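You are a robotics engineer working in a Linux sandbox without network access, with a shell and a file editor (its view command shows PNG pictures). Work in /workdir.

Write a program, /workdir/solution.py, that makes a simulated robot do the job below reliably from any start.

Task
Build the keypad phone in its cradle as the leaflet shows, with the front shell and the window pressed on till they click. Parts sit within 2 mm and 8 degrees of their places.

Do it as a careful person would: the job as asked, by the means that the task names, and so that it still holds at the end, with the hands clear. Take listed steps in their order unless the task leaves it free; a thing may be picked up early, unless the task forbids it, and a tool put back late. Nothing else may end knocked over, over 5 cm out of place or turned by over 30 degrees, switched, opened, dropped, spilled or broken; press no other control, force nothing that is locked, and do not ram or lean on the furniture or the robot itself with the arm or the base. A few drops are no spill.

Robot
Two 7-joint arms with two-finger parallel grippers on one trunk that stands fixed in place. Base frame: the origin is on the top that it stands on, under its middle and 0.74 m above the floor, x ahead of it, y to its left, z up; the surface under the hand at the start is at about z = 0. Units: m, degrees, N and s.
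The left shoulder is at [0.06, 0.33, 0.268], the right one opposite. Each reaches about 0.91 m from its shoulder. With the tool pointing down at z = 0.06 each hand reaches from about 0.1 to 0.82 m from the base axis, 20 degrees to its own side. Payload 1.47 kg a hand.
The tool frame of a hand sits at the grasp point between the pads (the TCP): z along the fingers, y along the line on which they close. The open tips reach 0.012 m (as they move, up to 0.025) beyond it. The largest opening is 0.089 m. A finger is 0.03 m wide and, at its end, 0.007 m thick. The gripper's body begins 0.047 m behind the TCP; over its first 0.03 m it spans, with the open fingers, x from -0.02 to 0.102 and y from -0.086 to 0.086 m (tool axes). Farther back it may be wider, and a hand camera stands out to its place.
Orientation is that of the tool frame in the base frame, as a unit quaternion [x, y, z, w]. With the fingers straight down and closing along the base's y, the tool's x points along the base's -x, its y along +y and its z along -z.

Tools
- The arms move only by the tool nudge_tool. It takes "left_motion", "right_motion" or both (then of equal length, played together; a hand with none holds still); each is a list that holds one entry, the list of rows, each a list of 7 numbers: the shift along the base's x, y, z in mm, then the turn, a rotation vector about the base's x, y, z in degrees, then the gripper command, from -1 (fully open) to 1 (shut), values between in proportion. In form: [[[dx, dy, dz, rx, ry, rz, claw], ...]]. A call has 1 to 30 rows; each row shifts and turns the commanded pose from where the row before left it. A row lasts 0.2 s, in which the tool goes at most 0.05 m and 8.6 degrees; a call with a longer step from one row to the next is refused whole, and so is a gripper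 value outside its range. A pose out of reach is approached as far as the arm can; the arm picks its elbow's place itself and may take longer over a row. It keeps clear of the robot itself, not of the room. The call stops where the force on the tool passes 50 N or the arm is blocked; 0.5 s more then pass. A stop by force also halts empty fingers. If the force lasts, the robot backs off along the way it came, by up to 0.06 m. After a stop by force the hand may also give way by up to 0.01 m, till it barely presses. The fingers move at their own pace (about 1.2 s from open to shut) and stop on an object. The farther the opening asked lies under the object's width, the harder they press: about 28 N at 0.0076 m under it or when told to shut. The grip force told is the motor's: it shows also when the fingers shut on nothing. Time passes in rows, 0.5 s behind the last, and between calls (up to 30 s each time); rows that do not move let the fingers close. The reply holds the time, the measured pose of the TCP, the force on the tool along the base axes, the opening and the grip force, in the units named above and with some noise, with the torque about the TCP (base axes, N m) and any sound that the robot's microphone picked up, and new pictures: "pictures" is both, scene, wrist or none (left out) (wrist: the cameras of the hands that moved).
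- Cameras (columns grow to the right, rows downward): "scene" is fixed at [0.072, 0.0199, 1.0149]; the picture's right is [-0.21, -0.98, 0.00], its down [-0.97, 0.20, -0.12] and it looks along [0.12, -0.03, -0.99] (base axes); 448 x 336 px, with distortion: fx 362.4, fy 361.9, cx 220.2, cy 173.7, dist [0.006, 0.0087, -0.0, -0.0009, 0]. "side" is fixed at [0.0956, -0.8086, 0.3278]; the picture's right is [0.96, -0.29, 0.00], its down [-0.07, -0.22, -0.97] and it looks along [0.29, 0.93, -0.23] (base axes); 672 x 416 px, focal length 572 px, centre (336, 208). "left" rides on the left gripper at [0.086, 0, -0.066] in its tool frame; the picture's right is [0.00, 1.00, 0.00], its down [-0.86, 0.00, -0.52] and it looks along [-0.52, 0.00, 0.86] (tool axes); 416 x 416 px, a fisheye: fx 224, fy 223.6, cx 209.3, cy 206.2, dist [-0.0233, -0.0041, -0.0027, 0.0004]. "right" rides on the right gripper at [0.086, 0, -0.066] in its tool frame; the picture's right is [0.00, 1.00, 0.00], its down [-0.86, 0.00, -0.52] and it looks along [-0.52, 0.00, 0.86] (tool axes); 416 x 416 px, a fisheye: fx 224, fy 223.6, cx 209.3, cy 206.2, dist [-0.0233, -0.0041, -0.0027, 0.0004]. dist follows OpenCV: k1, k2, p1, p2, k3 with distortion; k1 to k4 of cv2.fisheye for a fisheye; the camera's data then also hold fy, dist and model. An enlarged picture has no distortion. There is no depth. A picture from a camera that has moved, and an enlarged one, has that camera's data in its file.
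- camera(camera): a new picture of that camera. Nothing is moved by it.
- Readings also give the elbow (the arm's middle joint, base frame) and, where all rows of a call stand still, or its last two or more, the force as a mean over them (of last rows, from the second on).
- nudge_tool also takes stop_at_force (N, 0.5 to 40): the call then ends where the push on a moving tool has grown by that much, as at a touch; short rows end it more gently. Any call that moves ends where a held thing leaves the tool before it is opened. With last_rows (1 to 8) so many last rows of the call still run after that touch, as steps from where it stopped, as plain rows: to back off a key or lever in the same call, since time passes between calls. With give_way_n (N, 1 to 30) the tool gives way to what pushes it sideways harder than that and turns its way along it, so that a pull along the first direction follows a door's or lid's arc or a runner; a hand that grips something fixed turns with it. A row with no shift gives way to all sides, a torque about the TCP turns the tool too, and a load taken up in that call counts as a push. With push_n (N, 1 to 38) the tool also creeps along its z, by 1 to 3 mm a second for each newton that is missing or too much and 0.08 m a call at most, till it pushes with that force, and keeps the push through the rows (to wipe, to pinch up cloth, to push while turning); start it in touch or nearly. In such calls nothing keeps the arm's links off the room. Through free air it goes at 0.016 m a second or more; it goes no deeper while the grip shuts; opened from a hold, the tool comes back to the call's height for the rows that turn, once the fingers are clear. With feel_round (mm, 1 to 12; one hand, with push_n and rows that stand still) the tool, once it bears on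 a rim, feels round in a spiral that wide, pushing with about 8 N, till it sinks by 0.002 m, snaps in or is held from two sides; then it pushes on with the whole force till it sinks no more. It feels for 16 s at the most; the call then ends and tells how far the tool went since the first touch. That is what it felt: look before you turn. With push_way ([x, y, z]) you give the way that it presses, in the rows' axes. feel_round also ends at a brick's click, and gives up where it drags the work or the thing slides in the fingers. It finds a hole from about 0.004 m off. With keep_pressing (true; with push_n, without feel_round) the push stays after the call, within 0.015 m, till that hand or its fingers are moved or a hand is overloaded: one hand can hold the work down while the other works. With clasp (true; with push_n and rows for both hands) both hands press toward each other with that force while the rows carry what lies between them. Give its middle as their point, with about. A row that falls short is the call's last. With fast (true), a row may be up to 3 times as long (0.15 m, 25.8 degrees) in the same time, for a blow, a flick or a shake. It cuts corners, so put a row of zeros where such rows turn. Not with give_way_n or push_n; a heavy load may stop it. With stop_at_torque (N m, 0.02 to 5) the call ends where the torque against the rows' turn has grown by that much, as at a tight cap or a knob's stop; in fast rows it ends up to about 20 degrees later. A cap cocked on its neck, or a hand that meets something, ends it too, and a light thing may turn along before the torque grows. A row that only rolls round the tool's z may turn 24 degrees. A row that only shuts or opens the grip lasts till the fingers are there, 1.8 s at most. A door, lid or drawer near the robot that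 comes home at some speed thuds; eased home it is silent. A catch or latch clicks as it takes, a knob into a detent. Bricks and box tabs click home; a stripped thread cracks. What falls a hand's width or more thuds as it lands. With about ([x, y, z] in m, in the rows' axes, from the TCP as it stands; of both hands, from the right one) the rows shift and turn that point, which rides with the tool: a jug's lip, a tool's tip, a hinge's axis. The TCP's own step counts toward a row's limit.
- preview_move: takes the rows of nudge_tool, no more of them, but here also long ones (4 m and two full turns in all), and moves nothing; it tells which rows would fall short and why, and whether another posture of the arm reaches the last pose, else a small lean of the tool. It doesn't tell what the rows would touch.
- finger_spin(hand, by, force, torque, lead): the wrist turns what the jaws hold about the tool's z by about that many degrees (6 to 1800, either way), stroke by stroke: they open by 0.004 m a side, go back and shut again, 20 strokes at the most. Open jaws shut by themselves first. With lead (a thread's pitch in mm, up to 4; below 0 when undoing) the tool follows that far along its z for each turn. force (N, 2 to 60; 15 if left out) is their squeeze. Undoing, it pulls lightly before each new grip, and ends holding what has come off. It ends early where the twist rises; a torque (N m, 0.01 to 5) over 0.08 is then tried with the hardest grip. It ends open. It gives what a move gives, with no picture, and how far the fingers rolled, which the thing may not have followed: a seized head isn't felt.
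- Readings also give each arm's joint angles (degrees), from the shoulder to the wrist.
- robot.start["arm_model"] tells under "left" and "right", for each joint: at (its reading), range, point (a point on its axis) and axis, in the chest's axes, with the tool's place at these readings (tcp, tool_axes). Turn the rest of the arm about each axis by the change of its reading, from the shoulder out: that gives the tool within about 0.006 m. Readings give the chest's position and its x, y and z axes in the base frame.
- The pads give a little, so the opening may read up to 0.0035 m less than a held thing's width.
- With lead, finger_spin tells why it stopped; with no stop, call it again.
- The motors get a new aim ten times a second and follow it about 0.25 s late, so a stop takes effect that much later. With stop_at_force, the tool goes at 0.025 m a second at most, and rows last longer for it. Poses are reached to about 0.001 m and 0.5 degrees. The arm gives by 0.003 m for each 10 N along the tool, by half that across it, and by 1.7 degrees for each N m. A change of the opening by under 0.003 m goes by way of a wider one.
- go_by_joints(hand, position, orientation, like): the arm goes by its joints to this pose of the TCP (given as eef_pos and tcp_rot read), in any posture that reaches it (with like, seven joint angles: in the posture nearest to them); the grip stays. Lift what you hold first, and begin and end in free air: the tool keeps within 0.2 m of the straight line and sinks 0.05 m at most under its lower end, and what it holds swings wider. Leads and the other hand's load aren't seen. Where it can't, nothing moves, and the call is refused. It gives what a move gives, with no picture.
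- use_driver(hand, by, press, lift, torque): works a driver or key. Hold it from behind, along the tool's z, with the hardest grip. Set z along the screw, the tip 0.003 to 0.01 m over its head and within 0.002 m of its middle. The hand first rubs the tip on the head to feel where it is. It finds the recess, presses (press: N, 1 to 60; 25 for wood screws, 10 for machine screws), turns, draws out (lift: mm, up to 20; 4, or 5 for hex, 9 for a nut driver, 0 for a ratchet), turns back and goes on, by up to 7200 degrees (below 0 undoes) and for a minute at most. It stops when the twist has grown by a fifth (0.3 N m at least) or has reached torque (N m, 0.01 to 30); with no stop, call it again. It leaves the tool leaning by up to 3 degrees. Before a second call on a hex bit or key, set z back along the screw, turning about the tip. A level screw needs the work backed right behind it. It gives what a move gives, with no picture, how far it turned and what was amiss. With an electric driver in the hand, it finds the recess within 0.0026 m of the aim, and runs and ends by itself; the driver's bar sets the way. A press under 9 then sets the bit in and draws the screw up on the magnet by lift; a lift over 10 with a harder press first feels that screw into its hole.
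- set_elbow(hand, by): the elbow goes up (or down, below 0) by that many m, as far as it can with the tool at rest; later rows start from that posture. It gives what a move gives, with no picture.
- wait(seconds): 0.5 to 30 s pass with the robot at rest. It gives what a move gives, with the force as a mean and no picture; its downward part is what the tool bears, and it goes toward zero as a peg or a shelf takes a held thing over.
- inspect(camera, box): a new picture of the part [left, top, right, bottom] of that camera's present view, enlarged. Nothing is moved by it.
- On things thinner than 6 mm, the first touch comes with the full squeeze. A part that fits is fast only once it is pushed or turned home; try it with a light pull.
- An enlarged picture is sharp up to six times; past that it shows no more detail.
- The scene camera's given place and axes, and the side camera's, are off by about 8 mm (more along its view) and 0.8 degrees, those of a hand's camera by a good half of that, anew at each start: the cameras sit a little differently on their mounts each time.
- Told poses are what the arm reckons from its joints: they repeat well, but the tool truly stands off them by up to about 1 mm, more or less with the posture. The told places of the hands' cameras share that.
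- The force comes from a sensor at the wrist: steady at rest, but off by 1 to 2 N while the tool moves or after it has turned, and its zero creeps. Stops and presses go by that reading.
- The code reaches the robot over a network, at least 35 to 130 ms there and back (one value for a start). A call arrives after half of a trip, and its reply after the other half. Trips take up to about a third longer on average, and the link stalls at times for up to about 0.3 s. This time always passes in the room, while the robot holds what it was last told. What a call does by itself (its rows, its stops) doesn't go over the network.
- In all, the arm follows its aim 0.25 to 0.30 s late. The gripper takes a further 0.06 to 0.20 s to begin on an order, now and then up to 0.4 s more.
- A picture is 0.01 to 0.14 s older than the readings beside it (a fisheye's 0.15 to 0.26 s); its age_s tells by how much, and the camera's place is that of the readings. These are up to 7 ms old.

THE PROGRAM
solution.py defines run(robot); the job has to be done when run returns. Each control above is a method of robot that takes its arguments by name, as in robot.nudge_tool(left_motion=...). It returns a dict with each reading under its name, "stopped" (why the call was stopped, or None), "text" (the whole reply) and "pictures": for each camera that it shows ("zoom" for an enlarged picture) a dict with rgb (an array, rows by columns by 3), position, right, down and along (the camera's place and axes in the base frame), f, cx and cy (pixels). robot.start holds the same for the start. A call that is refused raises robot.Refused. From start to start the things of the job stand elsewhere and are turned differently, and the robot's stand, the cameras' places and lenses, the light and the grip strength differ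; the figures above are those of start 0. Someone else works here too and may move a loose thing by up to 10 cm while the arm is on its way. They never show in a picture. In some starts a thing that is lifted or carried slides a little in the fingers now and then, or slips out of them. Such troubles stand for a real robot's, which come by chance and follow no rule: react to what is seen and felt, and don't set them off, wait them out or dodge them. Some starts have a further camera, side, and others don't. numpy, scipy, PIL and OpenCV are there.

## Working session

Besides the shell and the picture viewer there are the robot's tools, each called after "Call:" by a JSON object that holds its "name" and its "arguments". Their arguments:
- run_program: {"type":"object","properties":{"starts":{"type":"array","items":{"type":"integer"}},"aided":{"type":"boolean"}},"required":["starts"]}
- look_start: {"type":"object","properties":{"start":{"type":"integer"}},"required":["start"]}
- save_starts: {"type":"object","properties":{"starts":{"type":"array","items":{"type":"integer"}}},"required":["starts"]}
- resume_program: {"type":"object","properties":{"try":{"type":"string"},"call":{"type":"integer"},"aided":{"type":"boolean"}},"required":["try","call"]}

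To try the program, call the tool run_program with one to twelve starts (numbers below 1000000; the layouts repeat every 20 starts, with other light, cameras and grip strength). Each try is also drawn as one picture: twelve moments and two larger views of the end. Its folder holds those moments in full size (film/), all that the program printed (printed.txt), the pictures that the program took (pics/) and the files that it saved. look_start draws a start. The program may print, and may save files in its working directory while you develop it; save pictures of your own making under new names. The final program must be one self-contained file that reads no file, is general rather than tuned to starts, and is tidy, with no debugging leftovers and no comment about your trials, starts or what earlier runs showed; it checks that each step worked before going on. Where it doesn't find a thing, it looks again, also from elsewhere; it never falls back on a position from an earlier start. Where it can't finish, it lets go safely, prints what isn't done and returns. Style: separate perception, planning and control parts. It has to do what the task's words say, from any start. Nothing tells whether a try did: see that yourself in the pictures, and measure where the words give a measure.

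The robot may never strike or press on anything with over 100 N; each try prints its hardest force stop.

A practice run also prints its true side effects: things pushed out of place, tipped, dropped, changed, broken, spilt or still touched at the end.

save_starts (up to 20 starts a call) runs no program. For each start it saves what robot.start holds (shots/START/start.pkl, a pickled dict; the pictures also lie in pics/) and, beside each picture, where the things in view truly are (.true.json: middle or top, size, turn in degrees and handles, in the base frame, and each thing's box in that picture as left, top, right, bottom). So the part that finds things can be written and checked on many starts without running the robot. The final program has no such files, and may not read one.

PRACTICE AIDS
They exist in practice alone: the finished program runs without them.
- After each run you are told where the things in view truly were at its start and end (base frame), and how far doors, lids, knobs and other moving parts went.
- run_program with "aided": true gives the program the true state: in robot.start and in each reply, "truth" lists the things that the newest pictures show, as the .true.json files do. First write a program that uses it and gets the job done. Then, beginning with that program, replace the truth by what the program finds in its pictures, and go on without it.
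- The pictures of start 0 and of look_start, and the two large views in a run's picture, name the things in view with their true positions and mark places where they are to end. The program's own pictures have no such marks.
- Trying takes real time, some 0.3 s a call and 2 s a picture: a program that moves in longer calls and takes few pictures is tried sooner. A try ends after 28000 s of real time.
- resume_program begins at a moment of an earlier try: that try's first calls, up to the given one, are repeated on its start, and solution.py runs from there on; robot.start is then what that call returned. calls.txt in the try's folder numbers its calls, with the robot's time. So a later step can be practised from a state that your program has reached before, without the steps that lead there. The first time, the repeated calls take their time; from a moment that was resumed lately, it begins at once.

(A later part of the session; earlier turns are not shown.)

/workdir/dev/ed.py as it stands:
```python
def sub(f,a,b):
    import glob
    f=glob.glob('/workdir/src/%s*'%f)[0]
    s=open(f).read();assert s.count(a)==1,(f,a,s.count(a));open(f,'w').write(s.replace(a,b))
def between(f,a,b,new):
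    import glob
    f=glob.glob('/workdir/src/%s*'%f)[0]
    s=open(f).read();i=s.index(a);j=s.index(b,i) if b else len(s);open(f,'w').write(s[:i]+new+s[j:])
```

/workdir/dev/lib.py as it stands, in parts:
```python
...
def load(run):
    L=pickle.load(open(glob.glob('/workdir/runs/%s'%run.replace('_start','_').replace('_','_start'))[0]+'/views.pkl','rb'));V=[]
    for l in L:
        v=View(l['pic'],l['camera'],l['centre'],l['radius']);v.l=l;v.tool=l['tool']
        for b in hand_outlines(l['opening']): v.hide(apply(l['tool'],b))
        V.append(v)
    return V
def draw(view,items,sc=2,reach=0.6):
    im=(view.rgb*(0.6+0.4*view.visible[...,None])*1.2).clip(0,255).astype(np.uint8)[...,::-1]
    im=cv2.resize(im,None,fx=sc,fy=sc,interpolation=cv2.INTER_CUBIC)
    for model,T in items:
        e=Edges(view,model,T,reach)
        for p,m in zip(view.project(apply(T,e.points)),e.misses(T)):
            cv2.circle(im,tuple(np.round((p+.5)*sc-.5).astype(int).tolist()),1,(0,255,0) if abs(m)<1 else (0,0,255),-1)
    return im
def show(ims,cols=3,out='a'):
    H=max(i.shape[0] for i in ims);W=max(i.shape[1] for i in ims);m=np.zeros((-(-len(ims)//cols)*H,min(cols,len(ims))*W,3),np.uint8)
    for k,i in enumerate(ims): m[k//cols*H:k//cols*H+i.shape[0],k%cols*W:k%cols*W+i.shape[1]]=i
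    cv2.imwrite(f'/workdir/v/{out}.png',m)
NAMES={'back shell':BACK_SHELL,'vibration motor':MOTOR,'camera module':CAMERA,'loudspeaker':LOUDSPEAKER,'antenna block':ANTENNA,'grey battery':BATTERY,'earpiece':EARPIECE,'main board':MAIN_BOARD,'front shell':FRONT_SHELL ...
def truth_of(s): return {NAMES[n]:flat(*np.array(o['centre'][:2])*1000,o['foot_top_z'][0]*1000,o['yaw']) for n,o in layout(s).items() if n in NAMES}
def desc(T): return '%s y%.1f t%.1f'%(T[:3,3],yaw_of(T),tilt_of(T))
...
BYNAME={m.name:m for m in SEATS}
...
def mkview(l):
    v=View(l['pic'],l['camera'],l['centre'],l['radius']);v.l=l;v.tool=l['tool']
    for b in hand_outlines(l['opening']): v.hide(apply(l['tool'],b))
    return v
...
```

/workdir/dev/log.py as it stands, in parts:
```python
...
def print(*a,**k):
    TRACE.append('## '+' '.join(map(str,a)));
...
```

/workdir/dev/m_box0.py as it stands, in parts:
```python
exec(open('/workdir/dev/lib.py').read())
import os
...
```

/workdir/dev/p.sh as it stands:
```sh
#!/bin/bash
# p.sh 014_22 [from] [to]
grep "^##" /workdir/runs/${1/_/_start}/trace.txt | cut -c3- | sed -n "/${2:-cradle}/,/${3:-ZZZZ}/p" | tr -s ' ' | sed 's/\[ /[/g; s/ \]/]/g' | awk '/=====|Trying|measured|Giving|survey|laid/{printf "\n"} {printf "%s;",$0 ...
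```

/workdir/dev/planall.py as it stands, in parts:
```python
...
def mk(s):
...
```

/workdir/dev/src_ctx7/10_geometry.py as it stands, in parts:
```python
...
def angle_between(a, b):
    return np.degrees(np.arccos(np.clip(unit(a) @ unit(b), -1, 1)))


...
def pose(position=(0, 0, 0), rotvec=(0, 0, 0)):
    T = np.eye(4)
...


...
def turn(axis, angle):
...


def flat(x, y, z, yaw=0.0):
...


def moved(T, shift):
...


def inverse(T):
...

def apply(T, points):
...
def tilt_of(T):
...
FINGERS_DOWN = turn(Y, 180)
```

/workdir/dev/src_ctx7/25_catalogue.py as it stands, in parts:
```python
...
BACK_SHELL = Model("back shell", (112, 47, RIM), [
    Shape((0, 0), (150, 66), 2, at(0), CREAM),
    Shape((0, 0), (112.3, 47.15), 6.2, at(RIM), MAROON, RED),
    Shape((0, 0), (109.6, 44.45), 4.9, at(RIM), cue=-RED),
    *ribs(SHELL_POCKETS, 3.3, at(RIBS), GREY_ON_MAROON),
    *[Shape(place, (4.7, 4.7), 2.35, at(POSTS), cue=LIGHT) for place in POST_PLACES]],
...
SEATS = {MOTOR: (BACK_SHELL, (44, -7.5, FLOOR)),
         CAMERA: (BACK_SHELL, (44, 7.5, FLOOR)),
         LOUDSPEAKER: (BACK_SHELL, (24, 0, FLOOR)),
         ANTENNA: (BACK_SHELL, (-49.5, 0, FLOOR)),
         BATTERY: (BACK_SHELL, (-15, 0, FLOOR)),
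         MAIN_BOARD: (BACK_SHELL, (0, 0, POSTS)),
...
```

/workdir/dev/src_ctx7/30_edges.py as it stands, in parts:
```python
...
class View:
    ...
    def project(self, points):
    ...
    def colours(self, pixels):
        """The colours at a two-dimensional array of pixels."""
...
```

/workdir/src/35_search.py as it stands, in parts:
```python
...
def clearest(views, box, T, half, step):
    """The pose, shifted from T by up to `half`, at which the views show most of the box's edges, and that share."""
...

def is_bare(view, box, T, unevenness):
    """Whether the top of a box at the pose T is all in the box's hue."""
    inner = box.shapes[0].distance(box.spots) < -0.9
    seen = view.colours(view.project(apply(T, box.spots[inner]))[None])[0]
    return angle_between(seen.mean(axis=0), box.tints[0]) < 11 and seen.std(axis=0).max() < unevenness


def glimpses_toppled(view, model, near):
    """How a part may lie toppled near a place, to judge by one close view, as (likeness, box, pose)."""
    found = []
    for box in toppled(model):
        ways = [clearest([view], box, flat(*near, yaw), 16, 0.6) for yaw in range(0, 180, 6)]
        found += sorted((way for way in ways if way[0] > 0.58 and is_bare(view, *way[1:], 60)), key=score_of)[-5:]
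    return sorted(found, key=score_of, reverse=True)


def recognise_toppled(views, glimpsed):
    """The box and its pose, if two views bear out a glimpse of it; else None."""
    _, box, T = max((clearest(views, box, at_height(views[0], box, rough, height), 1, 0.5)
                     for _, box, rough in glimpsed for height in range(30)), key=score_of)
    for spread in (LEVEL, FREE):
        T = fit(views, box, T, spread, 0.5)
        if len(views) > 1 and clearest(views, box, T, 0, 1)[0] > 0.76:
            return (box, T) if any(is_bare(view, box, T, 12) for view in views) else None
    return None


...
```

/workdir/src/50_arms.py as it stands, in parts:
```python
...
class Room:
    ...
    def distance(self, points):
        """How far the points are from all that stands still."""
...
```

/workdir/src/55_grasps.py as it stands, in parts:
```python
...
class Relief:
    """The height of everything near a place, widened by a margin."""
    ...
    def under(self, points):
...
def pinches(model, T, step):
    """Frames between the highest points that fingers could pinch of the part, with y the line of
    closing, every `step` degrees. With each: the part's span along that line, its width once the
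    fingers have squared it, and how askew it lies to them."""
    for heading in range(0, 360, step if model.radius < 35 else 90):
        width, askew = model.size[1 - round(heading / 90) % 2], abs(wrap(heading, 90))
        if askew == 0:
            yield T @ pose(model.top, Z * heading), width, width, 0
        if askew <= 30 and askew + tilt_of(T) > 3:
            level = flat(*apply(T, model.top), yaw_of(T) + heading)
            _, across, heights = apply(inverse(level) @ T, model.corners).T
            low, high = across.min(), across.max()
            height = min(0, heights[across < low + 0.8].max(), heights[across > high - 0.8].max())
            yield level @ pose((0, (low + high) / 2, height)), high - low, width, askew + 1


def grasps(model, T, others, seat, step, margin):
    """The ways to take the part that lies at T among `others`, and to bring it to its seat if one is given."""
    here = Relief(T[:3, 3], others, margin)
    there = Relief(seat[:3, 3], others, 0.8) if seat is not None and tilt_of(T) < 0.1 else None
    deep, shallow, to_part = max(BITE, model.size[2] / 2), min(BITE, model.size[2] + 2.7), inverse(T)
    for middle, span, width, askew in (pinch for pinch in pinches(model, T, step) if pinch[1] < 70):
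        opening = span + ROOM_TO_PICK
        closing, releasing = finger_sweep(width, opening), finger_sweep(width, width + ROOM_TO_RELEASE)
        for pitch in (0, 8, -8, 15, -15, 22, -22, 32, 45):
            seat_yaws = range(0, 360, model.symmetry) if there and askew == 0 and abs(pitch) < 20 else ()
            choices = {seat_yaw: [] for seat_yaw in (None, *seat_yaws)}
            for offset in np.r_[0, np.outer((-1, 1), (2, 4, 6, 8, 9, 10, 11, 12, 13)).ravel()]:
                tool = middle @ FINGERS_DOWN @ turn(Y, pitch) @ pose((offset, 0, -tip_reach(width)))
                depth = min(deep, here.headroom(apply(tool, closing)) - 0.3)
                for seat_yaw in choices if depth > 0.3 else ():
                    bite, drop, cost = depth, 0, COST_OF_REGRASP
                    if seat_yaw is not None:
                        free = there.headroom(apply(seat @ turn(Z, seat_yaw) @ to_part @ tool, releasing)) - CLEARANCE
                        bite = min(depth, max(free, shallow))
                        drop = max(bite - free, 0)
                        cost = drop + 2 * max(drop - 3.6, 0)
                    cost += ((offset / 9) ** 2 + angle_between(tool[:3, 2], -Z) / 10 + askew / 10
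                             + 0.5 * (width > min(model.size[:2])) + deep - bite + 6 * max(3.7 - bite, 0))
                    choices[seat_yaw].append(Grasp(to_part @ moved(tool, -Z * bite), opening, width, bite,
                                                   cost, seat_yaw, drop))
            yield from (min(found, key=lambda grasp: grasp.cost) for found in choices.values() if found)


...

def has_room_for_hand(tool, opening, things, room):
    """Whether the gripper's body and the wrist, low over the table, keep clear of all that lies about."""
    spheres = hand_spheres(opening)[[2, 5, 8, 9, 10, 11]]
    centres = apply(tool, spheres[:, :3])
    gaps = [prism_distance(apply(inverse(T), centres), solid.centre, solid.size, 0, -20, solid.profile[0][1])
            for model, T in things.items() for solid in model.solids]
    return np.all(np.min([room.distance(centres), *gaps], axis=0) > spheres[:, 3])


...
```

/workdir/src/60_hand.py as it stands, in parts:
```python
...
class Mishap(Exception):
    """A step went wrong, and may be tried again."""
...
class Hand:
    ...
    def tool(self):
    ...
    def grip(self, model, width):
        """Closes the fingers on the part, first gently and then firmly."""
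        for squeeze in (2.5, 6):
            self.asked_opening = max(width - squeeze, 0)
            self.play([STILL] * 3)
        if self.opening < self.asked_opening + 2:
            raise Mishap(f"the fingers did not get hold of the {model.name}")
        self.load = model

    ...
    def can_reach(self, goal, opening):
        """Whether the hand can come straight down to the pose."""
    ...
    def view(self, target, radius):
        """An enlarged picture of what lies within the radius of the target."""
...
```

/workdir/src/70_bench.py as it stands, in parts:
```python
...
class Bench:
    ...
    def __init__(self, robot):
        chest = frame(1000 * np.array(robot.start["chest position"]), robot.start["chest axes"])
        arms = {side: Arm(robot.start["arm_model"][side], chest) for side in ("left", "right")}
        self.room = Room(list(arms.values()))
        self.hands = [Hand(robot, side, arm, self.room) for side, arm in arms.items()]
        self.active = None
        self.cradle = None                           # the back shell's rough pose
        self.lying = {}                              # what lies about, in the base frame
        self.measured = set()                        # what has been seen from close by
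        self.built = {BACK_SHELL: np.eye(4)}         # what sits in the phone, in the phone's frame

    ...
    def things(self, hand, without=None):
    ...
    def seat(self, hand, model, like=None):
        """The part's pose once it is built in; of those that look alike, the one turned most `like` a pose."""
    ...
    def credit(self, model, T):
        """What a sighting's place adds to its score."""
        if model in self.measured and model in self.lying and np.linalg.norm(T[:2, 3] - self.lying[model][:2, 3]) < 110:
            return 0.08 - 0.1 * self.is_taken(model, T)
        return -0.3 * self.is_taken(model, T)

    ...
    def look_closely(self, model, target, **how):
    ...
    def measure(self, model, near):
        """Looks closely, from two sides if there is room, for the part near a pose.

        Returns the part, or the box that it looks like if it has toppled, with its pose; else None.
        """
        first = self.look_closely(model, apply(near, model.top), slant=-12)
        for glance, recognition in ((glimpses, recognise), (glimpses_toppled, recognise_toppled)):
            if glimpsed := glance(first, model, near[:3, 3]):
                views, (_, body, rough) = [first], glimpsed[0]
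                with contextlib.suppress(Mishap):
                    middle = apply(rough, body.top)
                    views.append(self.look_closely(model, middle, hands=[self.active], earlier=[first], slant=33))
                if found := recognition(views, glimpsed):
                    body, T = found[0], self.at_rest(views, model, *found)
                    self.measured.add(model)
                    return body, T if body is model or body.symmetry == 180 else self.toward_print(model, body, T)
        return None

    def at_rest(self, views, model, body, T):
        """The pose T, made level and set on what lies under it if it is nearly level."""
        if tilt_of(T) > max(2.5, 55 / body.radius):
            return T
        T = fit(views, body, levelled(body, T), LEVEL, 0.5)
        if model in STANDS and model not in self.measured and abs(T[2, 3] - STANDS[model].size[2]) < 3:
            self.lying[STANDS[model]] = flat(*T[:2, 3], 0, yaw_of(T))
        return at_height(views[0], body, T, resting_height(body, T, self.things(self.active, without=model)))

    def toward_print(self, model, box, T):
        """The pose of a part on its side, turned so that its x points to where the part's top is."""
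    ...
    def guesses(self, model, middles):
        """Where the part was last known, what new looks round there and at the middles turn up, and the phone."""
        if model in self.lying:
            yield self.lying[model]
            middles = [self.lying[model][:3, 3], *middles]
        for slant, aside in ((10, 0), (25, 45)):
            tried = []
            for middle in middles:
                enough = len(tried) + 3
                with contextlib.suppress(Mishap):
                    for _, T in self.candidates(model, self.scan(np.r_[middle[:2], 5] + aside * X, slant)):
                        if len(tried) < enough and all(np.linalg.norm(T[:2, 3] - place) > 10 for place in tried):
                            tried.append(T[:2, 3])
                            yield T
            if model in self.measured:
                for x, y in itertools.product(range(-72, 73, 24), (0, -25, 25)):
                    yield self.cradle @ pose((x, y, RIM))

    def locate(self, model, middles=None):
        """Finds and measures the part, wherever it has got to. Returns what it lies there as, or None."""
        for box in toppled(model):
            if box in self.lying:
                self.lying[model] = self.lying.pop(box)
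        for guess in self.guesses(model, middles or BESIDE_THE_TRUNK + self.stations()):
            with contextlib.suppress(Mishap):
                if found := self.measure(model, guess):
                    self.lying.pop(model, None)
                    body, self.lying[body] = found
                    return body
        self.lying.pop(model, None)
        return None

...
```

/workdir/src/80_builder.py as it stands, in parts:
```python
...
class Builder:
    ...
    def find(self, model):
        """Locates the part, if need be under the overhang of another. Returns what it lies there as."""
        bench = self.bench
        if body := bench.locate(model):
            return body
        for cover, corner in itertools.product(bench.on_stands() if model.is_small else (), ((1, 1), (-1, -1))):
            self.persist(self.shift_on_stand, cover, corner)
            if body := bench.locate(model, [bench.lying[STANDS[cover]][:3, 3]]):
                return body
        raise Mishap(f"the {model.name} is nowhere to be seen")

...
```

View /workdir/v/a.png

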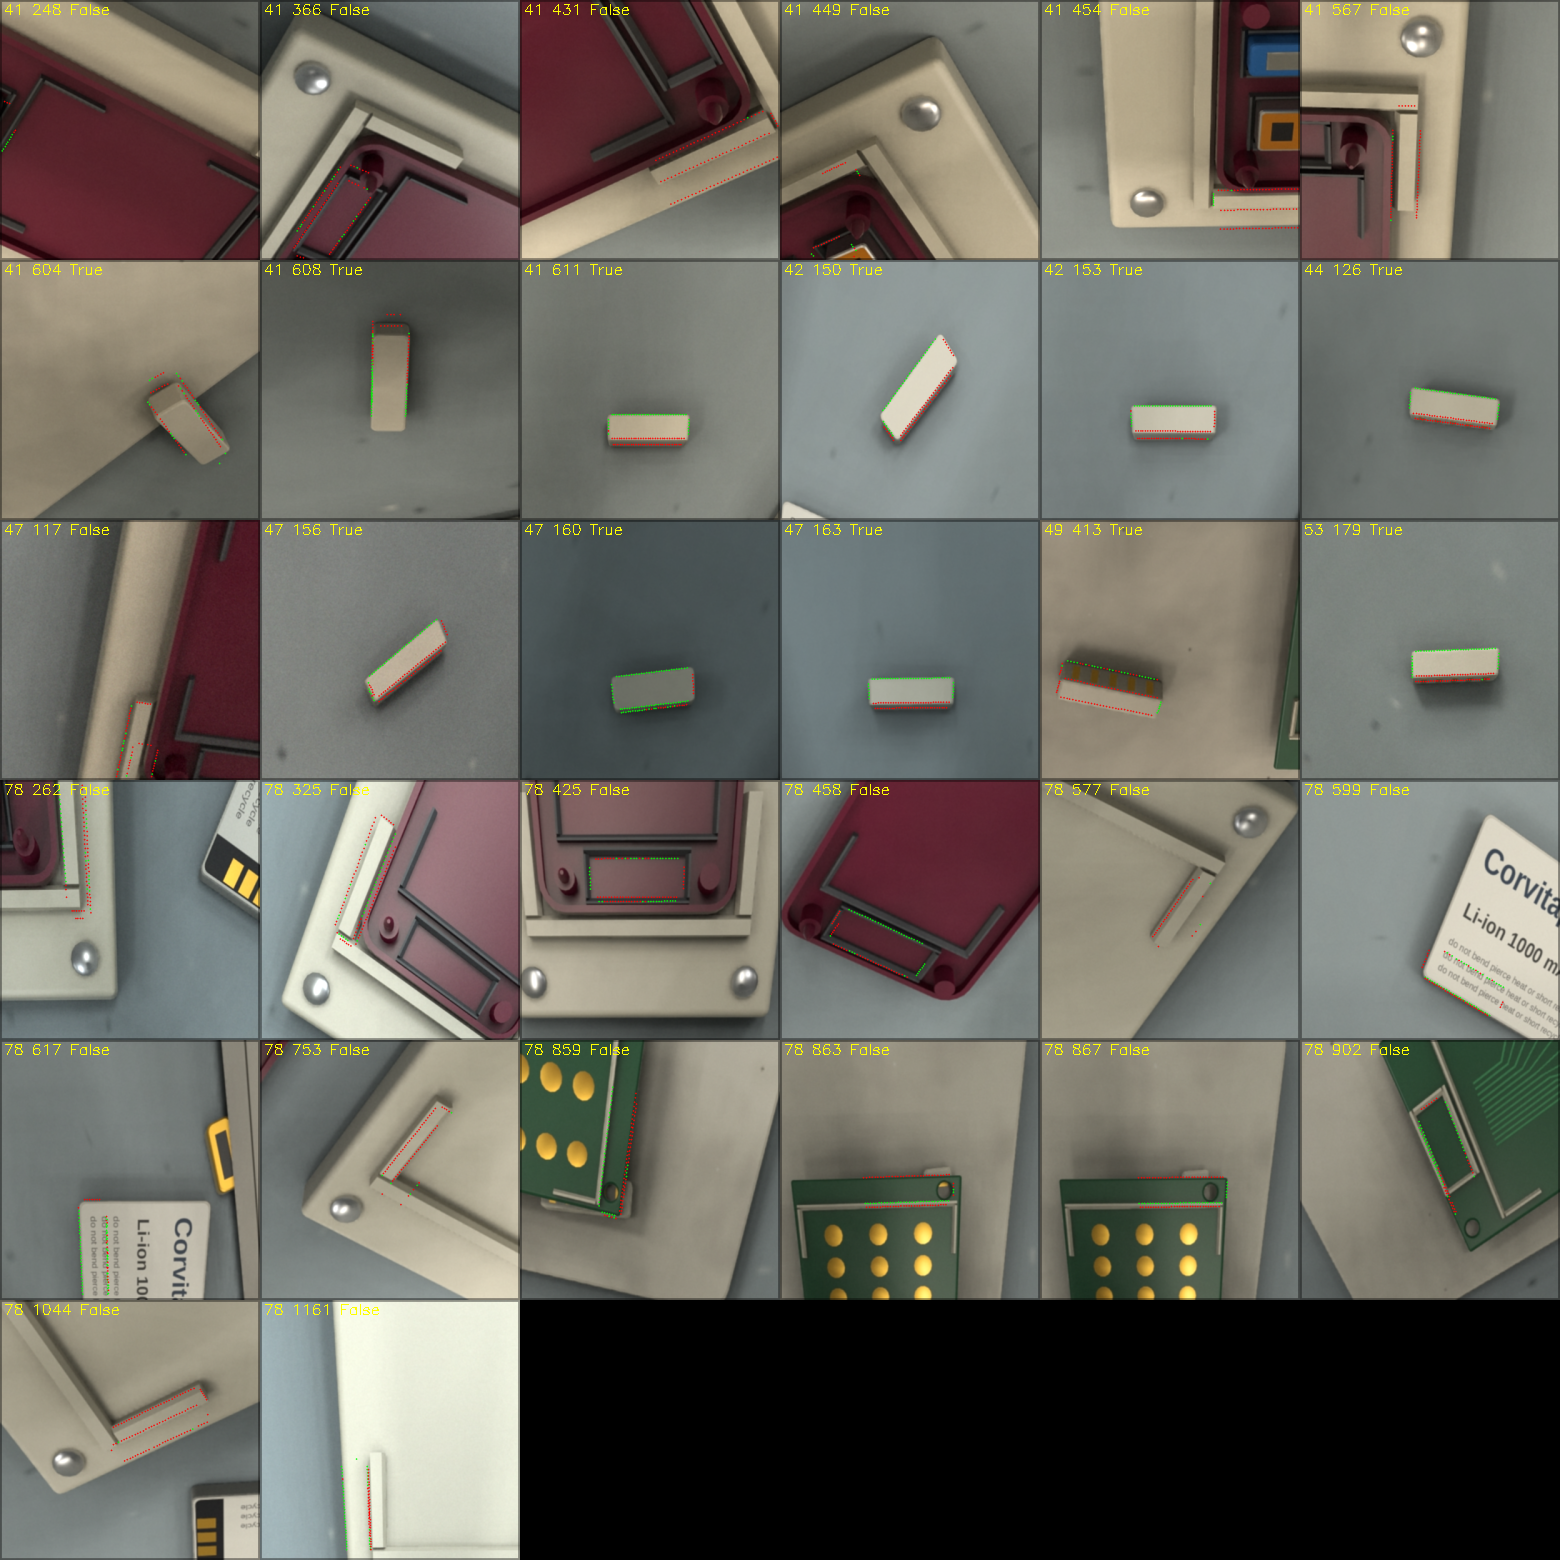

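```bash
cd /workdir && cat > dev/m_box1.py <<'E'
import sys;K=int(sys.argv[1]);sys.argv=sys.argv[:1]
__name__='x';exec(open('/workdir/dev/planall.py').read())
cv2.setNumThreads(1)
for o in pickle.load(open('/workdir/dev/boxes.pkl','rb'))[K::2]:
    m=BYNAME[o['name']];V=[mkview(l) for l in o['views']]
    B=mk(int(o['run'][-2:])%20).bench;B.active.phone=moved(B.cradle,0.4*Z)
    for x in SEATS:
        if x is m: break
        B.lying.pop(x,None);B.built[x]=inverse(B.active.phone)@B.seat(B.active,x)
    g=glimpses_toppled(V[0],m,V[0].target-m.top);r=g and recognise_toppled(V,g)
    if not r: print(o['true'],o['run'],o['i'],'none');continue
    box,T=r;P=apply(T,box.spots);d=P[:,2]-Relief(T[:3,3],B.things(B.active,without=m),0).under(P)
    inner = box.shapes[0].distance(box.spots) < -0.9;hs=[]
    for v in V:
        seen = v.colours(v.project(apply(T, box.spots[inner]))[None])[0];hs+=[angle_between(seen.mean(axis=0), box.tints[0]),seen.std(axis=0).max()]
    print(o['true'],m.name[:5],o['run'][-2:],o['i'],'proud',np.percentile(d,(10,30,50)).round(1),'share %.2f'%clearest(V,box,T,0,1)[0],'hue',np.round(hs),flush=True)
E
(python3 dev/m_box1.py 0 > v/p0.txt & python3 dev/m_box1.py 1 > v/p1.txt; wait); cat v/p0.txt v/p1.txt | sort | tr -s ' '
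```

```text
False 025_start41 248 none
False 025_start41 366 none
False 025_start41 431 none
False 025_start41 449 none
False 025_start41 454 none
False 025_start47 117 none
False 026_start78 1044 none
False 026_start78 753 none
False anten 41 567 proud [-7.1 -7.1 -7.1] share 0.82 hue [ 3. 27. 3. 2.]
False anten 78 1161 proud [-2.1 -2.1 -2.1] share 0.81 hue [1. 7. 1. 7.]
False anten 78 262 proud [-6. -6. -6.] share 0.85 hue [ 1. 26. 1. 12.]
False anten 78 325 proud [-2.1 -2.1 -2.1] share 0.80 hue [ 1. 2. 1. 18.]
False anten 78 425 proud [4.5 4.5 4.5] share 0.80 hue [ 6. 8. 11. 10.]
False anten 78 458 proud [19.1 19.5 19.9] share 0.76 hue [ 6. 15. 10. 8.]
False anten 78 577 proud [0.9 1.1 1.2] share 0.76 hue [ 2. 10. 2. 11.]
False anten 78 599 proud [1.3 1.3 1.3] share 0.77 hue [ 0. 14. 0. 11.]
False anten 78 617 proud [0.5 0.5 0.5] share 0.78 hue [ 0. 11. 0. 12.]
False anten 78 859 proud [1.4 1.4 1.4] share 0.81 hue [ 8. 11. 12. 14.]
False anten 78 863 proud [-0.4 -0.4 -0.4] share 0.78 hue [ 6. 18. 5. 12.]
False anten 78 867 proud [-0.5 -0.5 -0.5] share 0.80 hue [ 6. 9. 5. 13.]
False anten 78 902 proud [0.3 0.3 0.3] share 0.78 hue [ 8. 15. 9. 12.]
True 025_start41 608 none
True 025_start49 413 none
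True anten 41 604 proud [5.5 5.9 9.4] share 0.81 hue [ 3. 11. 3. 6.]
True anten 41 611 proud [7.8 7.8 7.8] share 0.88 hue [3. 7. 3. 2.]
True anten 42 150 proud [6.4 6.4 6.4] share 0.96 hue [0. 1. 1. 3.]
True anten 42 153 proud [8.2 8.2 8.2] share 0.90 hue [0. 4. 1. 2.]
True anten 44 126 proud [7. 7. 7.] share 0.92 hue [1. 1. 2. 3.]
True anten 47 156 proud [8. 8. 8.] share 0.86 hue [2. 2. 2. 2.]
True anten 47 160 proud [6. 6. 6.] share 0.95 hue [1. 1. 1. 2.]
True anten 47 163 proud [8. 8. 8.] share 0.88 hue [1. 4. 1. 1.]
True anten 53 179 proud [7.9 7.9 7.9] share 0.90 hue [1. 2. 2. 2.]
True camer 41 93 proud [9. 9. 9.] share 0.83 hue [ 1. 19. 1. 1.]
True camer 49 315 proud [4.8 4.8 4.8] share 0.78 hue [2. 3. 2. 2.]
True camer 49 318 proud [5. 5. 5.] share 0.89 hue [2. 2. 2. 3.]
True camer 49 321 proud [9.5 9.5 9.5] share 0.79 hue [ 2. 19. 2. 2.]
True camer 53 109 proud [8.9 8.9 8.9] share 0.91 hue [ 1. 11. 0. 19.]
True earpi 41 678 proud [7.5 7.5 7.5] share 0.95 hue [2. 2. 2. 2.]
True earpi 41 682 proud [6.6 6.6 6.6] share 0.95 hue [2. 4. 2. 4.]
True louds 49 347 proud [5.2 5.2 5.2] share 0.88 hue [2. 6. 2. 1.]
True louds 49 350 proud [6. 6. 6.] share 0.90 hue [2. 5. 2. 1.]
True louds 49 353 proud [14.6 14.6 14.6] share 0.85 hue [2. 4. 2. 5.]
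True louds 49 357 proud [14.7 14.7 14.7] share 0.83 hue [2. 7. 2. 7.]
True louds 49 361 proud [14.2 14.2 14.2] share 0.79 hue [2. 6. 2. 6.]
True louds 49 365 proud [14.3 14.3 14.3] share 0.82 hue [2. 7. 2. 7.]
True louds 49 369 proud [14.8 14.8 14.8] share 0.84 hue [2. 6. 2. 8.]
True louds 49 373 proud [14.7 14.7 14.7] share 0.82 hue [2. 7. 2. 6.]
True louds 49 377 proud [14. 14. 14.] share 0.84 hue [2. 7. 2. 8.]
True louds 49 381 proud [15. 15. 15.] share 0.83 hue [2. 7. 2. 7.]
True louds 49 385 proud [14.9 14.9 14.9] share 0.83 hue [2. 7. 2. 8.]
True louds 49 389 proud [14.8 14.8 14.8] share 0.84 hue [2. 7. 2. 7.]
True louds 49 393 proud [14.3 14.3 14.3] share 0.83 hue [2. 6. 2. 7.]
True vibra 41 50 proud [7.2 9.2 9.2] share 0.87 hue [2. 3. 2. 4.]
True vibra 41 55 proud [7.7 7.7 7.7] share 0.94 hue [3. 2. 3. 2.]
True vibra 41 59 proud [8.6 8.6 8.6] share 0.91 hue [3. 3. 3. 3.]
True vibra 42 60 proud [12.6 12.6 12.6] share 0.91 hue [3. 1. 3. 1.]
True vibra 47 60 proud [-1.9 -1.9 -1.9] share 0.80 hue [1. 3. 2. 3.]
True vibra 47 65 proud [10. 10. 10.] share 0.94 hue [1. 2. 1. 2.]
True vibra 53 73 proud [9.3 9.3 9.3] share 0.92 hue [1. 1. 2. 1.]
True vibra 53 77 proud [9.7 9.7 9.7] share 0.94 hue [2. 2. 2. 2.]
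```

```bash
cd /workdir && python3 - <<'E'
exec(open('/workdir/dev/ed.py').read())
between('35','''def is_bare''','''def glimpses_toppled''','''def top_colours(view, box, T):
    """How far, in degrees, the top of a box at the pose T is off the box's hue, and how uneven it is."""
    inner = box.shapes[0].distance(box.spots) < -0.9
    seen = view.colours(view.project(apply(T, box.spots[inner]))[None])[0]
    return angle_between(seen.mean(axis=0), box.tints[0]), seen.std(axis=0).max()


''')
sub('35','''        found += sorted((way for way in ways if way[0] > 0.58 and is_bare(view, *way[1:], 60)), key=score_of)[-5:]''',
'''        ways = [way for way in ways if way[0] > 0.58 and top_colours(view, *way[1:])[0] < 8]
        found += sorted(ways, key=score_of)[-5:]''')
sub('35','''            return (box, T) if any(is_bare(view, box, T, 12) for view in views) else None''',
'''            off_hue, unevenness = zip(*(top_colours(view, box, T) for view in views))
            return (box, T) if max(off_hue) < 7 and min(unevenness) < 12 else None''')
between('70','''        first = self.look_closely(model, apply(near''','''    def at_rest''','''        first = self.look_closely(model, apply(near, model.top), slant=-12)
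        ways = [(glimpses, recognise)] + [(glimpses_toppled, recognise_toppled)] * (model in self.disturbed)
        for glance, recognition in ways:
            if glimpsed := glance(first, model, near[:3, 3]):
                views, (_, body, rough) = [first], glimpsed[0]
                with contextlib.suppress(Mishap):
                    middle = apply(rough, body.top)
                    views.append(self.look_closely(model, middle, hands=[self.active], earlier=[first], slant=33))
                body, T = recognition(views, glimpsed) or (None, None)
                if body is model or body and stands_out(body, T, self.things(self.active, without=model)):
                    T = self.at_rest(views, model, body, T)
                    return body, T if body is model or body.symmetry == 180 else self.toward_print(model, body, T)
        return None

''')
sub('70','''        self.measured = set()                        # what has been seen from close by''','''        self.disturbed = set()                       # what may no longer lie as it was laid out''')
sub('70','''        if model in self.measured and model in self.lying and np.linalg.norm(T[:2, 3] - self.lying[model][:2, 3]) < 110:''',
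'''        last = self.lying.get(model) if model in self.disturbed else None
        if last is not None and np.linalg.norm(T[:2, 3] - last[:2, 3]) < 110:''')
sub('70','''model not in self.measured and abs''','''model not in self.disturbed and abs''')
sub('70','''            if model in self.measured:''','''            if model in self.disturbed:''')
sub('70','''                    body, self.lying[body] = found
''','''                    body, self.lying[body] = found
                    self.disturbed.add(model)
''')
sub('55','''def has_room_for_hand''','''def stands_out(model, T, others):
    """Whether a thing at the pose T has its top above the others, and so is no piece of one of them."""
    top = apply(T, model.spots)
    return np.median(top[:, 2] - Relief(T[:3, 3], others, 0).under(top)) > 2.3


def has_room_for_hand''')
sub('80','''        raise Mishap(f"the {model.name} is nowhere to be seen")''','''        bench.disturbed.add(model)
        if body := bench.locate(model):
            return body
        raise Mishap(f"the {model.name} is nowhere to be seen")''')
sub('60','''        if self.opening < self.asked_opening + 2:
            raise Mishap(f"the fingers did not get''','''        if self.opening < width - 1.5:
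            raise Mishap(f"the fingers did not get''')
E
W=700 dev/p.sh 026_33 "= ante" | head -6
cat > dev/m_reach.py <<'E'
import sys;K=int(sys.argv[1]);sys.argv=sys.argv[:1]
__name__='x';exec(open('/workdir/dev/planall.py').read())
b=mk(13);B=b.bench
xs=range(20,241,20)
for y in list(range(500,-501,-20))[K*26:K*26+26]:
    row=[]
    for x in xs:
        if B.room.distance(np.array([[x,y,3.]]))[0]<=0: row.append(' #');continue
        n=0
        for hd in range(0,180,20):
            n+=any(h.can_reach(flat(x,y,1,hd+f)@FINGERS_DOWN@turn(Y,p)@pose((o,0,-25)),20) for h in B.hands for p in (0,22,-22,45) for f in(0,180) for o in(-11,11))
        row.append(' %d'%n if n<9 else ' .')
    print('%4d'%y,''.join(row),flush=True)
E
(python3 dev/m_reach.py 0 > v/p0.txt & python3 dev/m_reach.py 1 > v/p1.txt; wait); echo "x=    20 ... 240"; cat v/p0.txt v/p1.txt
```

```text
 ===== antenna block t=323 real 884;
 v70 measured antenna block right 1.00 [188.4 337.2 0.] y127.5 t0.0 TRUE 190,337,3 y-53 t0; plan right cost 14.1 w22 bite 3.9 drop 0.0 off -11 tilt 15 None ; ! the antenna block is not where it was expected;
 Trying again: the antenna block is not where it was expected.;
 v72 measured antenna block right 0.00 NONE near [188. 337. 0.] TRUE 135,362,3 y29 t0; ! R; creep right [240.7 315.4 75.] y-126.9 t179.7 [237.8 309.4 75.4] y0.0 t180.0; crept [-1. 0. 2. -0. -2. 0. 1.];
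 v84 measured antenna block right 0.98 [133.9 362. 0.] y28.7 t0.0 TRUE 135,362,3 y29 t0; plan NONE; ! the fingers cannot get at the antenna block;
x=    20 ... 240
 500  3 3 3 3 3 4 4 4 5 7 . .
 480  4 4 3 4 4 5 5 5 6 6 6 .
 460  4 3 3 3 4 6 6 6 7 7 7 8
 440  2 2 1 2 2 4 5 8 . . . .
 420  0 0 0 0 0 1 4 7 . . . .
 400  0 0 0 0 0 1 2 6 8 . . .
 380  # # # # # 0 2 3 7 . . .
 360  # # # # # # 2 4 7 . . .
 340  # # # # # # 2 4 7 8 . .
 320  # # # # # # 4 6 7 . . .
 300  # # # # # # 5 6 . . . .
 280  # # # # # 3 7 8 . . . .
 260  0 0 0 0 2 8 . 8 . . . .
 240  4 5 3 4 6 . 8 8 . . . .
 220  5 6 7 8 . . 8 8 . . . .
 200  5 7 8 . . . 8 . . . . .
 180  5 8 8 8 . . 8 . . . . .
 160  5 5 8 7 8 . . . . . . .
 140  6 . . . . . . . . . . .
 120  7 . . . . . . . . . . .
 100  4 6 . . . . . . . . . .
  80  3 4 6 . . . . . . . . .
  60  0 2 4 5 7 . . . . . . .
  40  # 0 1 4 6 . . . . . . .
  20  # # 0 0 6 . . . . . . .
   0  # # 0 0 7 . . . . . . .
 -20  # # 0 0 6 . . . . . . .
 -40  # 0 1 4 6 . . . . . . .
 -60  0 2 4 5 7 . . . . . . .
 -80  3 4 6 . . . . . . . . .
-100  4 5 . . . . . . . . . .
-120  7 . . . . . . . . . . .
-140  6 . . . . . . . . . . .
-160  5 5 8 7 8 . . . . . . .
-180  5 8 8 8 . . 8 . . . . .
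-200  5 7 8 . . . 8 . . . . .
-220  5 6 7 8 . . 8 8 . . . .
-240  4 5 3 4 6 . 8 8 . . . .
-260  0 0 0 0 2 8 . 8 . . . .
-280  # # # # # 3 7 8 . . . .
-300  # # # # # # 5 6 . . . .
-320  # # # # # # 4 6 7 . . .
-340  # # # # # # 2 4 7 8 . .
-360  # # # # # # 2 4 7 . . .
-380  # # # # # 0 2 3 8 . . .
-400  0 0 0 0 0 1 3 6 . . . .
-420  0 0 0 0 0 1 5 7 . . . .
-440  3 2 1 2 3 5 8 . . . . .
-460  8 7 7 7 8 . . . . . . .
-480  . . . . . . . . . . . .
-500  . . . . . . . . . . . .
```

```bash
cd /workdir && python3 - <<'E'
exec(open('/workdir/dev/ed.py').read())
sub('55','''        if askew <= 30 and askew + tilt_of(T) > 3:''','''        if askew + tilt_of(T) > 3:''')
sub('55','''height)), high - low, width, askew + 1''','''height)), high - low, min(width, high - low), askew + 1''')
sub('55','''                    cost += ((offset / 9) ** 2 + angle_between(tool[:3, 2], -Z) / 10 + askew / 10
''','''                    cost += ((offset / 9) ** 2 + angle_between(tool[:3, 2], -Z) / 10 + askew / 10 + 4 * (askew > 32)
''')
E
W=640 dev/p.sh 026_24 "= key" "= front" | grep -v "^ Trying"; W=640 dev/p.sh 026_76 "= key" "= front" | grep -v "^ Trying"
```

```text
 ===== key mat t=599 real 1273;
 v110 measured key mat right 0.89 [294. -239.8 12.] y-100.3 t0.0 TRUE 294,-240,15 y-100 t0; plan right cost 0.0 w33 bite 4.2 drop 0.0 off 0 tilt 0 0 ; touch 0.4; v111 confirm 0.73 [-0.3 0.4 -0.1]; settle False 2 [0.1 0. 0.]; grip 33.3 15N ; ! the key mat slipped out of the fingers;
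 v113 measured key mat right 0.71 [291.7 45.6 22.2] y-86.3 t0.0 TRUE 292,45,25 y-86 t2; coax key mat [1.1 -0.7 -1.5 0. 0. -3.4]; touch -0.1; v114 confirm 0.73 [-0.8 -0.4 3.1]; touch 1.4; touch 1.3; v115 seat 0.53 [0.7 0.1 -0.2]; v116 confirm 0.73 [-1.5 0.2 3.2]; PRESSED 1.32 0; ! the key mat does not sit in its seat;
 v118 measured key mat right 0.73 [292.1 46.1 21.5] y-87.0 t2.5 TRUE 292,46,25 y-87 t2; coax key mat [1.5 -1.1 -0.8 -2.4 -0.7 -2.9]; touch -0.2; v119 confirm 0.69 [-1.4 -0. 3.]; touch 1.3; touch 1.3; v120 seat 0.60 [-0.4 0.8 -0.3]; v121 confirm 0.69 [-1. 0.4 3.3]; PRESSED 1.32 0; ! the key mat does not sit in its seat;
 v123 measured key mat right 0.75 [292.3 46.8 22.2] y-86.7 t0.0 TRUE 293,46,25 y-87 t2; coax key mat [1. -1. -1.5 0. 0. -3.5]; touch 0.0; v124 confirm 0.69 [-0.8 -1. 3.5]; touch 1.5; touch 1.4; v125 seat 0.45 [0.1 -0. -0.2]; v126 confirm 0.70 [-1.2 0.4 3.8]; PRESSED 1.42 0; ! the key mat does not sit in its seat;
 v128 measured key mat right 0.76 [292.3 46.7 21.4] y-86.7 t2.6 TRUE 293,46,25 y-87 t2; plan right cost 10.3 w33 bite 4.2 drop 0.0 off 0 tilt 0 None ; v129 confirm 0.88 [-0.2 -0.1 -0.]; feel False [0.1 -0.1 0.1]; grip 33.3 16N ; feel True [-0.1 0.1 4.3];
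 laid down key mat;
 v131 measured key mat right 0.90 [193. 21.4 0.] y-86.8 t0.0 TRUE 193,21,3 y-87 t0; plan right cost 0.0 w33 bite 4.2 drop 0.0 off -0 tilt 0 0 ; touch 0.2; v132 confirm 0.84 [-0.3 -0.2 0.1]; settle False 1 [0. -0.1 -0.3]; grip 32.8 16N ; v133 in hand 0.81 [0. -0.1 -0. 0. 0.5 -0.1] TRUE 294,45,40 y-90 t0 exp [293.4 45.7 40.2]; v134 seat 0.66 [-0.5 -0.4 0.1]; feel True [-0.2 0.1 2.1]; v135 confirm 0.92 [-0.1 0. -0.2]; touch 0.1; v136 seat 0.36 [0.3 -0.1 -0.3]; v137 confirm 0.80 [-0.2 0.3 0.1]; PRESSED 0.12 0; off [0.2 -0.3 -0.1]; done TRUE 293,45,24 y-90 t0;
 ===== front shell t=854 real 1660;


 ===== key mat t=755 real 1504;
 v152 measured key mat left 0.59 0.99 [175.4 -299. 12.] y-90.3 t0.0 TRUE 176,-299,15 y-90 t0; plan left cost 6.3 w39 bite 4.2 drop 3.1 off 9 tilt 15 0 ; touch 0.3; v153 confirm 0.68 [0. 0.2 0.5]; settle False 3 [0.3 -0.2 -0.3]; grip 39.1 13N ; v154 in hand 0.56 [2. -0.3 0.1 0.3 0.4 0.3] TRUE 244,-5,38 y-90 t4 exp [244.1 -4.8 40.2]; v155 seat 0.57 [-0.1 -0.2 -0.]; settle False 3 [-0.3 -0.2 0.2]; v156 confirm 0.71 [-2.5 0.3 1.3]; touch 1.4; touch 1.4; v157 seat 0.58 [-1.4 -1.4 0.1]; v158 confirm 0.75 [-1.1 1.1 1.4]; PRESSED 1.42 0; ! the key mat does not sit in its seat;
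 v160 measured key mat left 0.87 [241.9 -4.7 22.4] y-89.1 t0.0 TRUE 242,-5,25 y-90 t3; coax key mat [0.3 -1.5 -1.5 0. 0. -1.3]; touch -0.2; v161 confirm 0.78 [-1.6 0.8 1.7]; touch 1.2; touch 1.1; v162 seat 0.61 [-0.2 -0.3 0.3]; v163 confirm 0.83 [-1.1 0.8 1.6]; PRESSED 1.12 0; ! the key mat does not sit in its seat;
 v165 measured key mat left 0.82 [241.4 -5.2 22.4] y-88.3 t0.0 TRUE 241,-5,25 y-89 t3; coax key mat [0.4 -1.2 -1.5 0. 0. -1.7]; touch -0.3; v166 confirm 0.88 [-0.5 0.8 1.]; touch 1.2; touch 1.0; v167 seat 0.65 [-0.4 0.5 0.2]; v168 confirm 0.90 [-0.3 0.3 0.3]; PRESSED 1.02 0; ! the key mat does not sit in its seat;
 v170 measured key mat left 0.80 [241.1 -5.6 22.4] y-89.5 t0.0 TRUE 241,-5,25 y-90 t2; coax key mat [0.2 -0.4 -1.5 0. 0. -0.4]; touch -0.3; v171 confirm 0.87 [0.1 0.3 0.3]; touch 1.2; touch 1.1; v172 seat 0.63 [0.7 -0.1 0.1]; v173 confirm 0.88 [-0.3 0.5 0.2]; PRESSED 1.12 0; ! the key mat does not sit in its seat;
 v175 measured key mat left 0.82 [241.5 -5.9 22.4] y-89.4 t0.0 TRUE 242,-6,25 y-90 t2; plan left cost 0.0 w33 bite 4.2 drop 0.0 off 0 tilt 0 0 ; touch -0.5; v176 confirm 0.56 [0.4 0.4 0.5]; settle False 1 [0. -0.2 -0.3]; grip 32.9 14N ; v177 in hand 0.78 [0.3 -0.4 -0. 0.2 0.9 -1.6] TRUE 242,-6,40 y-90 t2 exp [242.4 -6. 40.8]; v178 seat 0.71 [0.8 0.2 -0.1]; feel True [-0.1 -0.3 3.9]; feel True [0.1 0.3 3.5]; feel True [0.2 -0.3 4.3]; feel True [0.1 -0.4 4.6]; feel True [-0. -0.6 4.1]; feel True [-0.1 -0.3 4.];
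 laid down key mat;
 v180 measured key mat left 0.87 [241.5 -6. 22.4] y-88.6 t0.0 TRUE 242,-6,25 y-89 t2; coax key mat [1.4 0.1 -1.5 0. 0. -1.2]; touch -0.7; v181 confirm 0.80 [-1. 0.1 1.2]; touch 0.8; touch 0.9; v182 seat 0.45 [0.8 -0.2 -0.1]; v183 confirm 0.79 [-2. -0.3 1.4]; PRESSED 0.92 0; off [2. 0.3 -1.4]; ! the key mat does not sit in its seat;
 v185 measured key mat left 0.77 [241.7 -6.2 22.4] y-88.7 t0.0 TRUE 242,-6,25 y-89 t2; coax key mat [2. 0.2 -1.5 0. 0. -1.3]; touch -0.6; v186 confirm 0.80 [-2.1 0.1 1.2]; touch 1.0; touch 1.0; v187 seat 0.45 [0.2 -0.1 -0.2]; v188 confirm 0.81 [-1.9 -0.3 1.5]; PRESSED 1.02 0; ! the key mat does not sit in its seat;
 v190 measured key mat left 0.79 [241.7 -5.9 22.4] y-88.7 t0.0 TRUE 242,-6,25 y-89 t2; coax key mat [2.3 -0.2 -1.5 0. 0. -1.4]; touch -0.4; v191 confirm 0.85 [-2.2 0.1 1.4]; touch 0.7; touch 0.8; v192 seat 0.43 [-0.6 0.2 -0.1]; v193 confirm 0.85 [-1.9 -0.4 1.7]; PRESSED 0.82 0; off [1.9 0.4 -1.7]; ! the key mat does not sit in its seat;
 v195 measured key mat left 0.89 [241.7 -5.7 22.4] y-88.8 t0.0 TRUE 242,-5,25 y-89 t2; plan left cost 0.0 w33 bite 4.2 drop 0.0 off -0 tilt 0 0 ; touch -0.6; v196 confirm 0.67 [0.2 -0.1 0.4]; settle False 1 [0.1 -0.5 -0.3]; grip 32.9 13N ; v197 in hand 0.79 [0.3 -0.3 -0. 0.2 0.6 -1.2] TRUE 243,-5,40 y-90 t2 exp [243.4 -5.4 40.7]; v198 seat 0.66 [-0.7 0.2 0.3]; feel True [-0.4 -0.2 3.7]; feel True [0.1 0.1 3.8]; feel True [0.2 -0.1 4.]; feel True [-0. -0.2 4.]; feel True [0.1 -0.2 3.]; v199 confirm 0.85 [-0.4 -1. -1.]; touch 1.1; touch 1.1; v200 seat 0.42 [0.8 -0.6 -0.2]; v201 confirm 0.85 [-1.1 -0.3 -0.6]; PRESSED 1.12 0; ! the key 
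 v203 measured key mat left 0.87 [242.3 -6. 22.4] y-91.0 t0.0 TRUE 242,-6,25 y-91 t2; coax key mat [1.3 -0.3 -1.5 0. 0. 0.7]; touch -0.3; v204 confirm 0.85 [-0.9 0.1 -0.8]; touch 0.8; touch 0.9; v205 seat 0.45 [0.1 -0. -0.2]; v206 confirm 0.87 [-1.2 -0.2 -0.6]; PRESSED 0.92 0; off [1.2 0.2 0.6]; done TRUE 242,-6,25 y-91 t2;
 ===== front shell t=1309 real 2310;
```

```bash
cd /workdir && cat > dev/fits.py <<'E'
# fits.py run ids... : draws the logged fits
exec(open('/workdir/dev/lib.py').read())
M=dict(BYNAME);M['back shell']=BACK_SHELL;ims=[]
for a in sys.argv[1:]:
    if '_' in a: L=pickle.load(open('/workdir/runs/%s/views.pkl'%a.replace('_','_start'),'rb'));continue
    l=L[int(a)];v=mkview(l);im=draw(v,[(M[n],T) for n,G,T in l.get('fits',[])[:1]],2)
    im=cv2.resize(im,(520,520),interpolation=cv2.INTER_AREA);cv2.putText(im,a,(3,14),0,.5,(0,255,255));ims.append(im)
    for n,G,T in l.get('fits',[])[:1]: print(a,n,desc(G),desc(T),'tool',desc(l['tool']@FINGERS_DOWN))
show(ims,3)
E
python3 dev/fits.py 026_76 154 155 178 182 197 198; grep "calibrated\|done" runs/026_start76/trace.txt
```

```text
154 key mat [244.08  -4.79  36.66] y-90.3 t0.2 [245.94  -4.46  36.02] y-90.6 t0.4 tool [240.8  -4.7  65.8] y179.8 t14.9
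155 main board [243.5  -29.57  19.88] y-90.4 t0.0 [243.4  -29.77  19.88] y-90.5 t0.0 tool [240.8  -4.7  65.8] y179.8 t14.9
178 main board [242.18 -31.03  19.88] y-89.8 t0.0 [242.97 -30.87  19.88] y-89.8 t0.0 tool [242.4  -6.1  64.3] y-89.8 t0.0
182 main board [242.97 -30.87  19.88] y-89.8 t0.0 [243.73 -31.06  19.88] y-89.9 t0.0 tool [242.7  -5.3  63.3] y-89.7 t0.3
197 key mat [243.37  -5.36  37.2 ] y-90.1 t0.1 [243.03  -5.06  37.2 ] y-88.9 t0.8 tool [243.4  -5.9  64.3] y-90.3 t0.1
198 main board [243.37 -30.94  19.88] y-90.3 t0.0 [242.71 -30.72  19.88] y-90.0 t0.0 tool [243.4  -5.9  64.3] y-90.3 t0.1
##    v8 calibrated right [243.  -30.1  12.2] y-90.1 t0.0
##    v14 calibrated left [243.2 -30.4  12.5] y-90.0 t0.0
##    done TRUE 236,-73,16 y-90 t0
##    done TRUE 251,-74,16 y180 t0
##    done TRUE 243,-53,16 y90 t0
##    done TRUE 243,20,16 y90 t0
##    done TRUE 243,-15,16 y-90 t0
##    done TRUE 243,-29,21 y-90 t0
##    done TRUE 243,-78,23 y89 t0
##    done TRUE 243,-51,23 y-91 t0
##    done TRUE 242,-6,25 y-91 t2
##    done TRUE 243,-30,22 y-91 t0
##    done TRUE 243,-52,28 y89 t0
```

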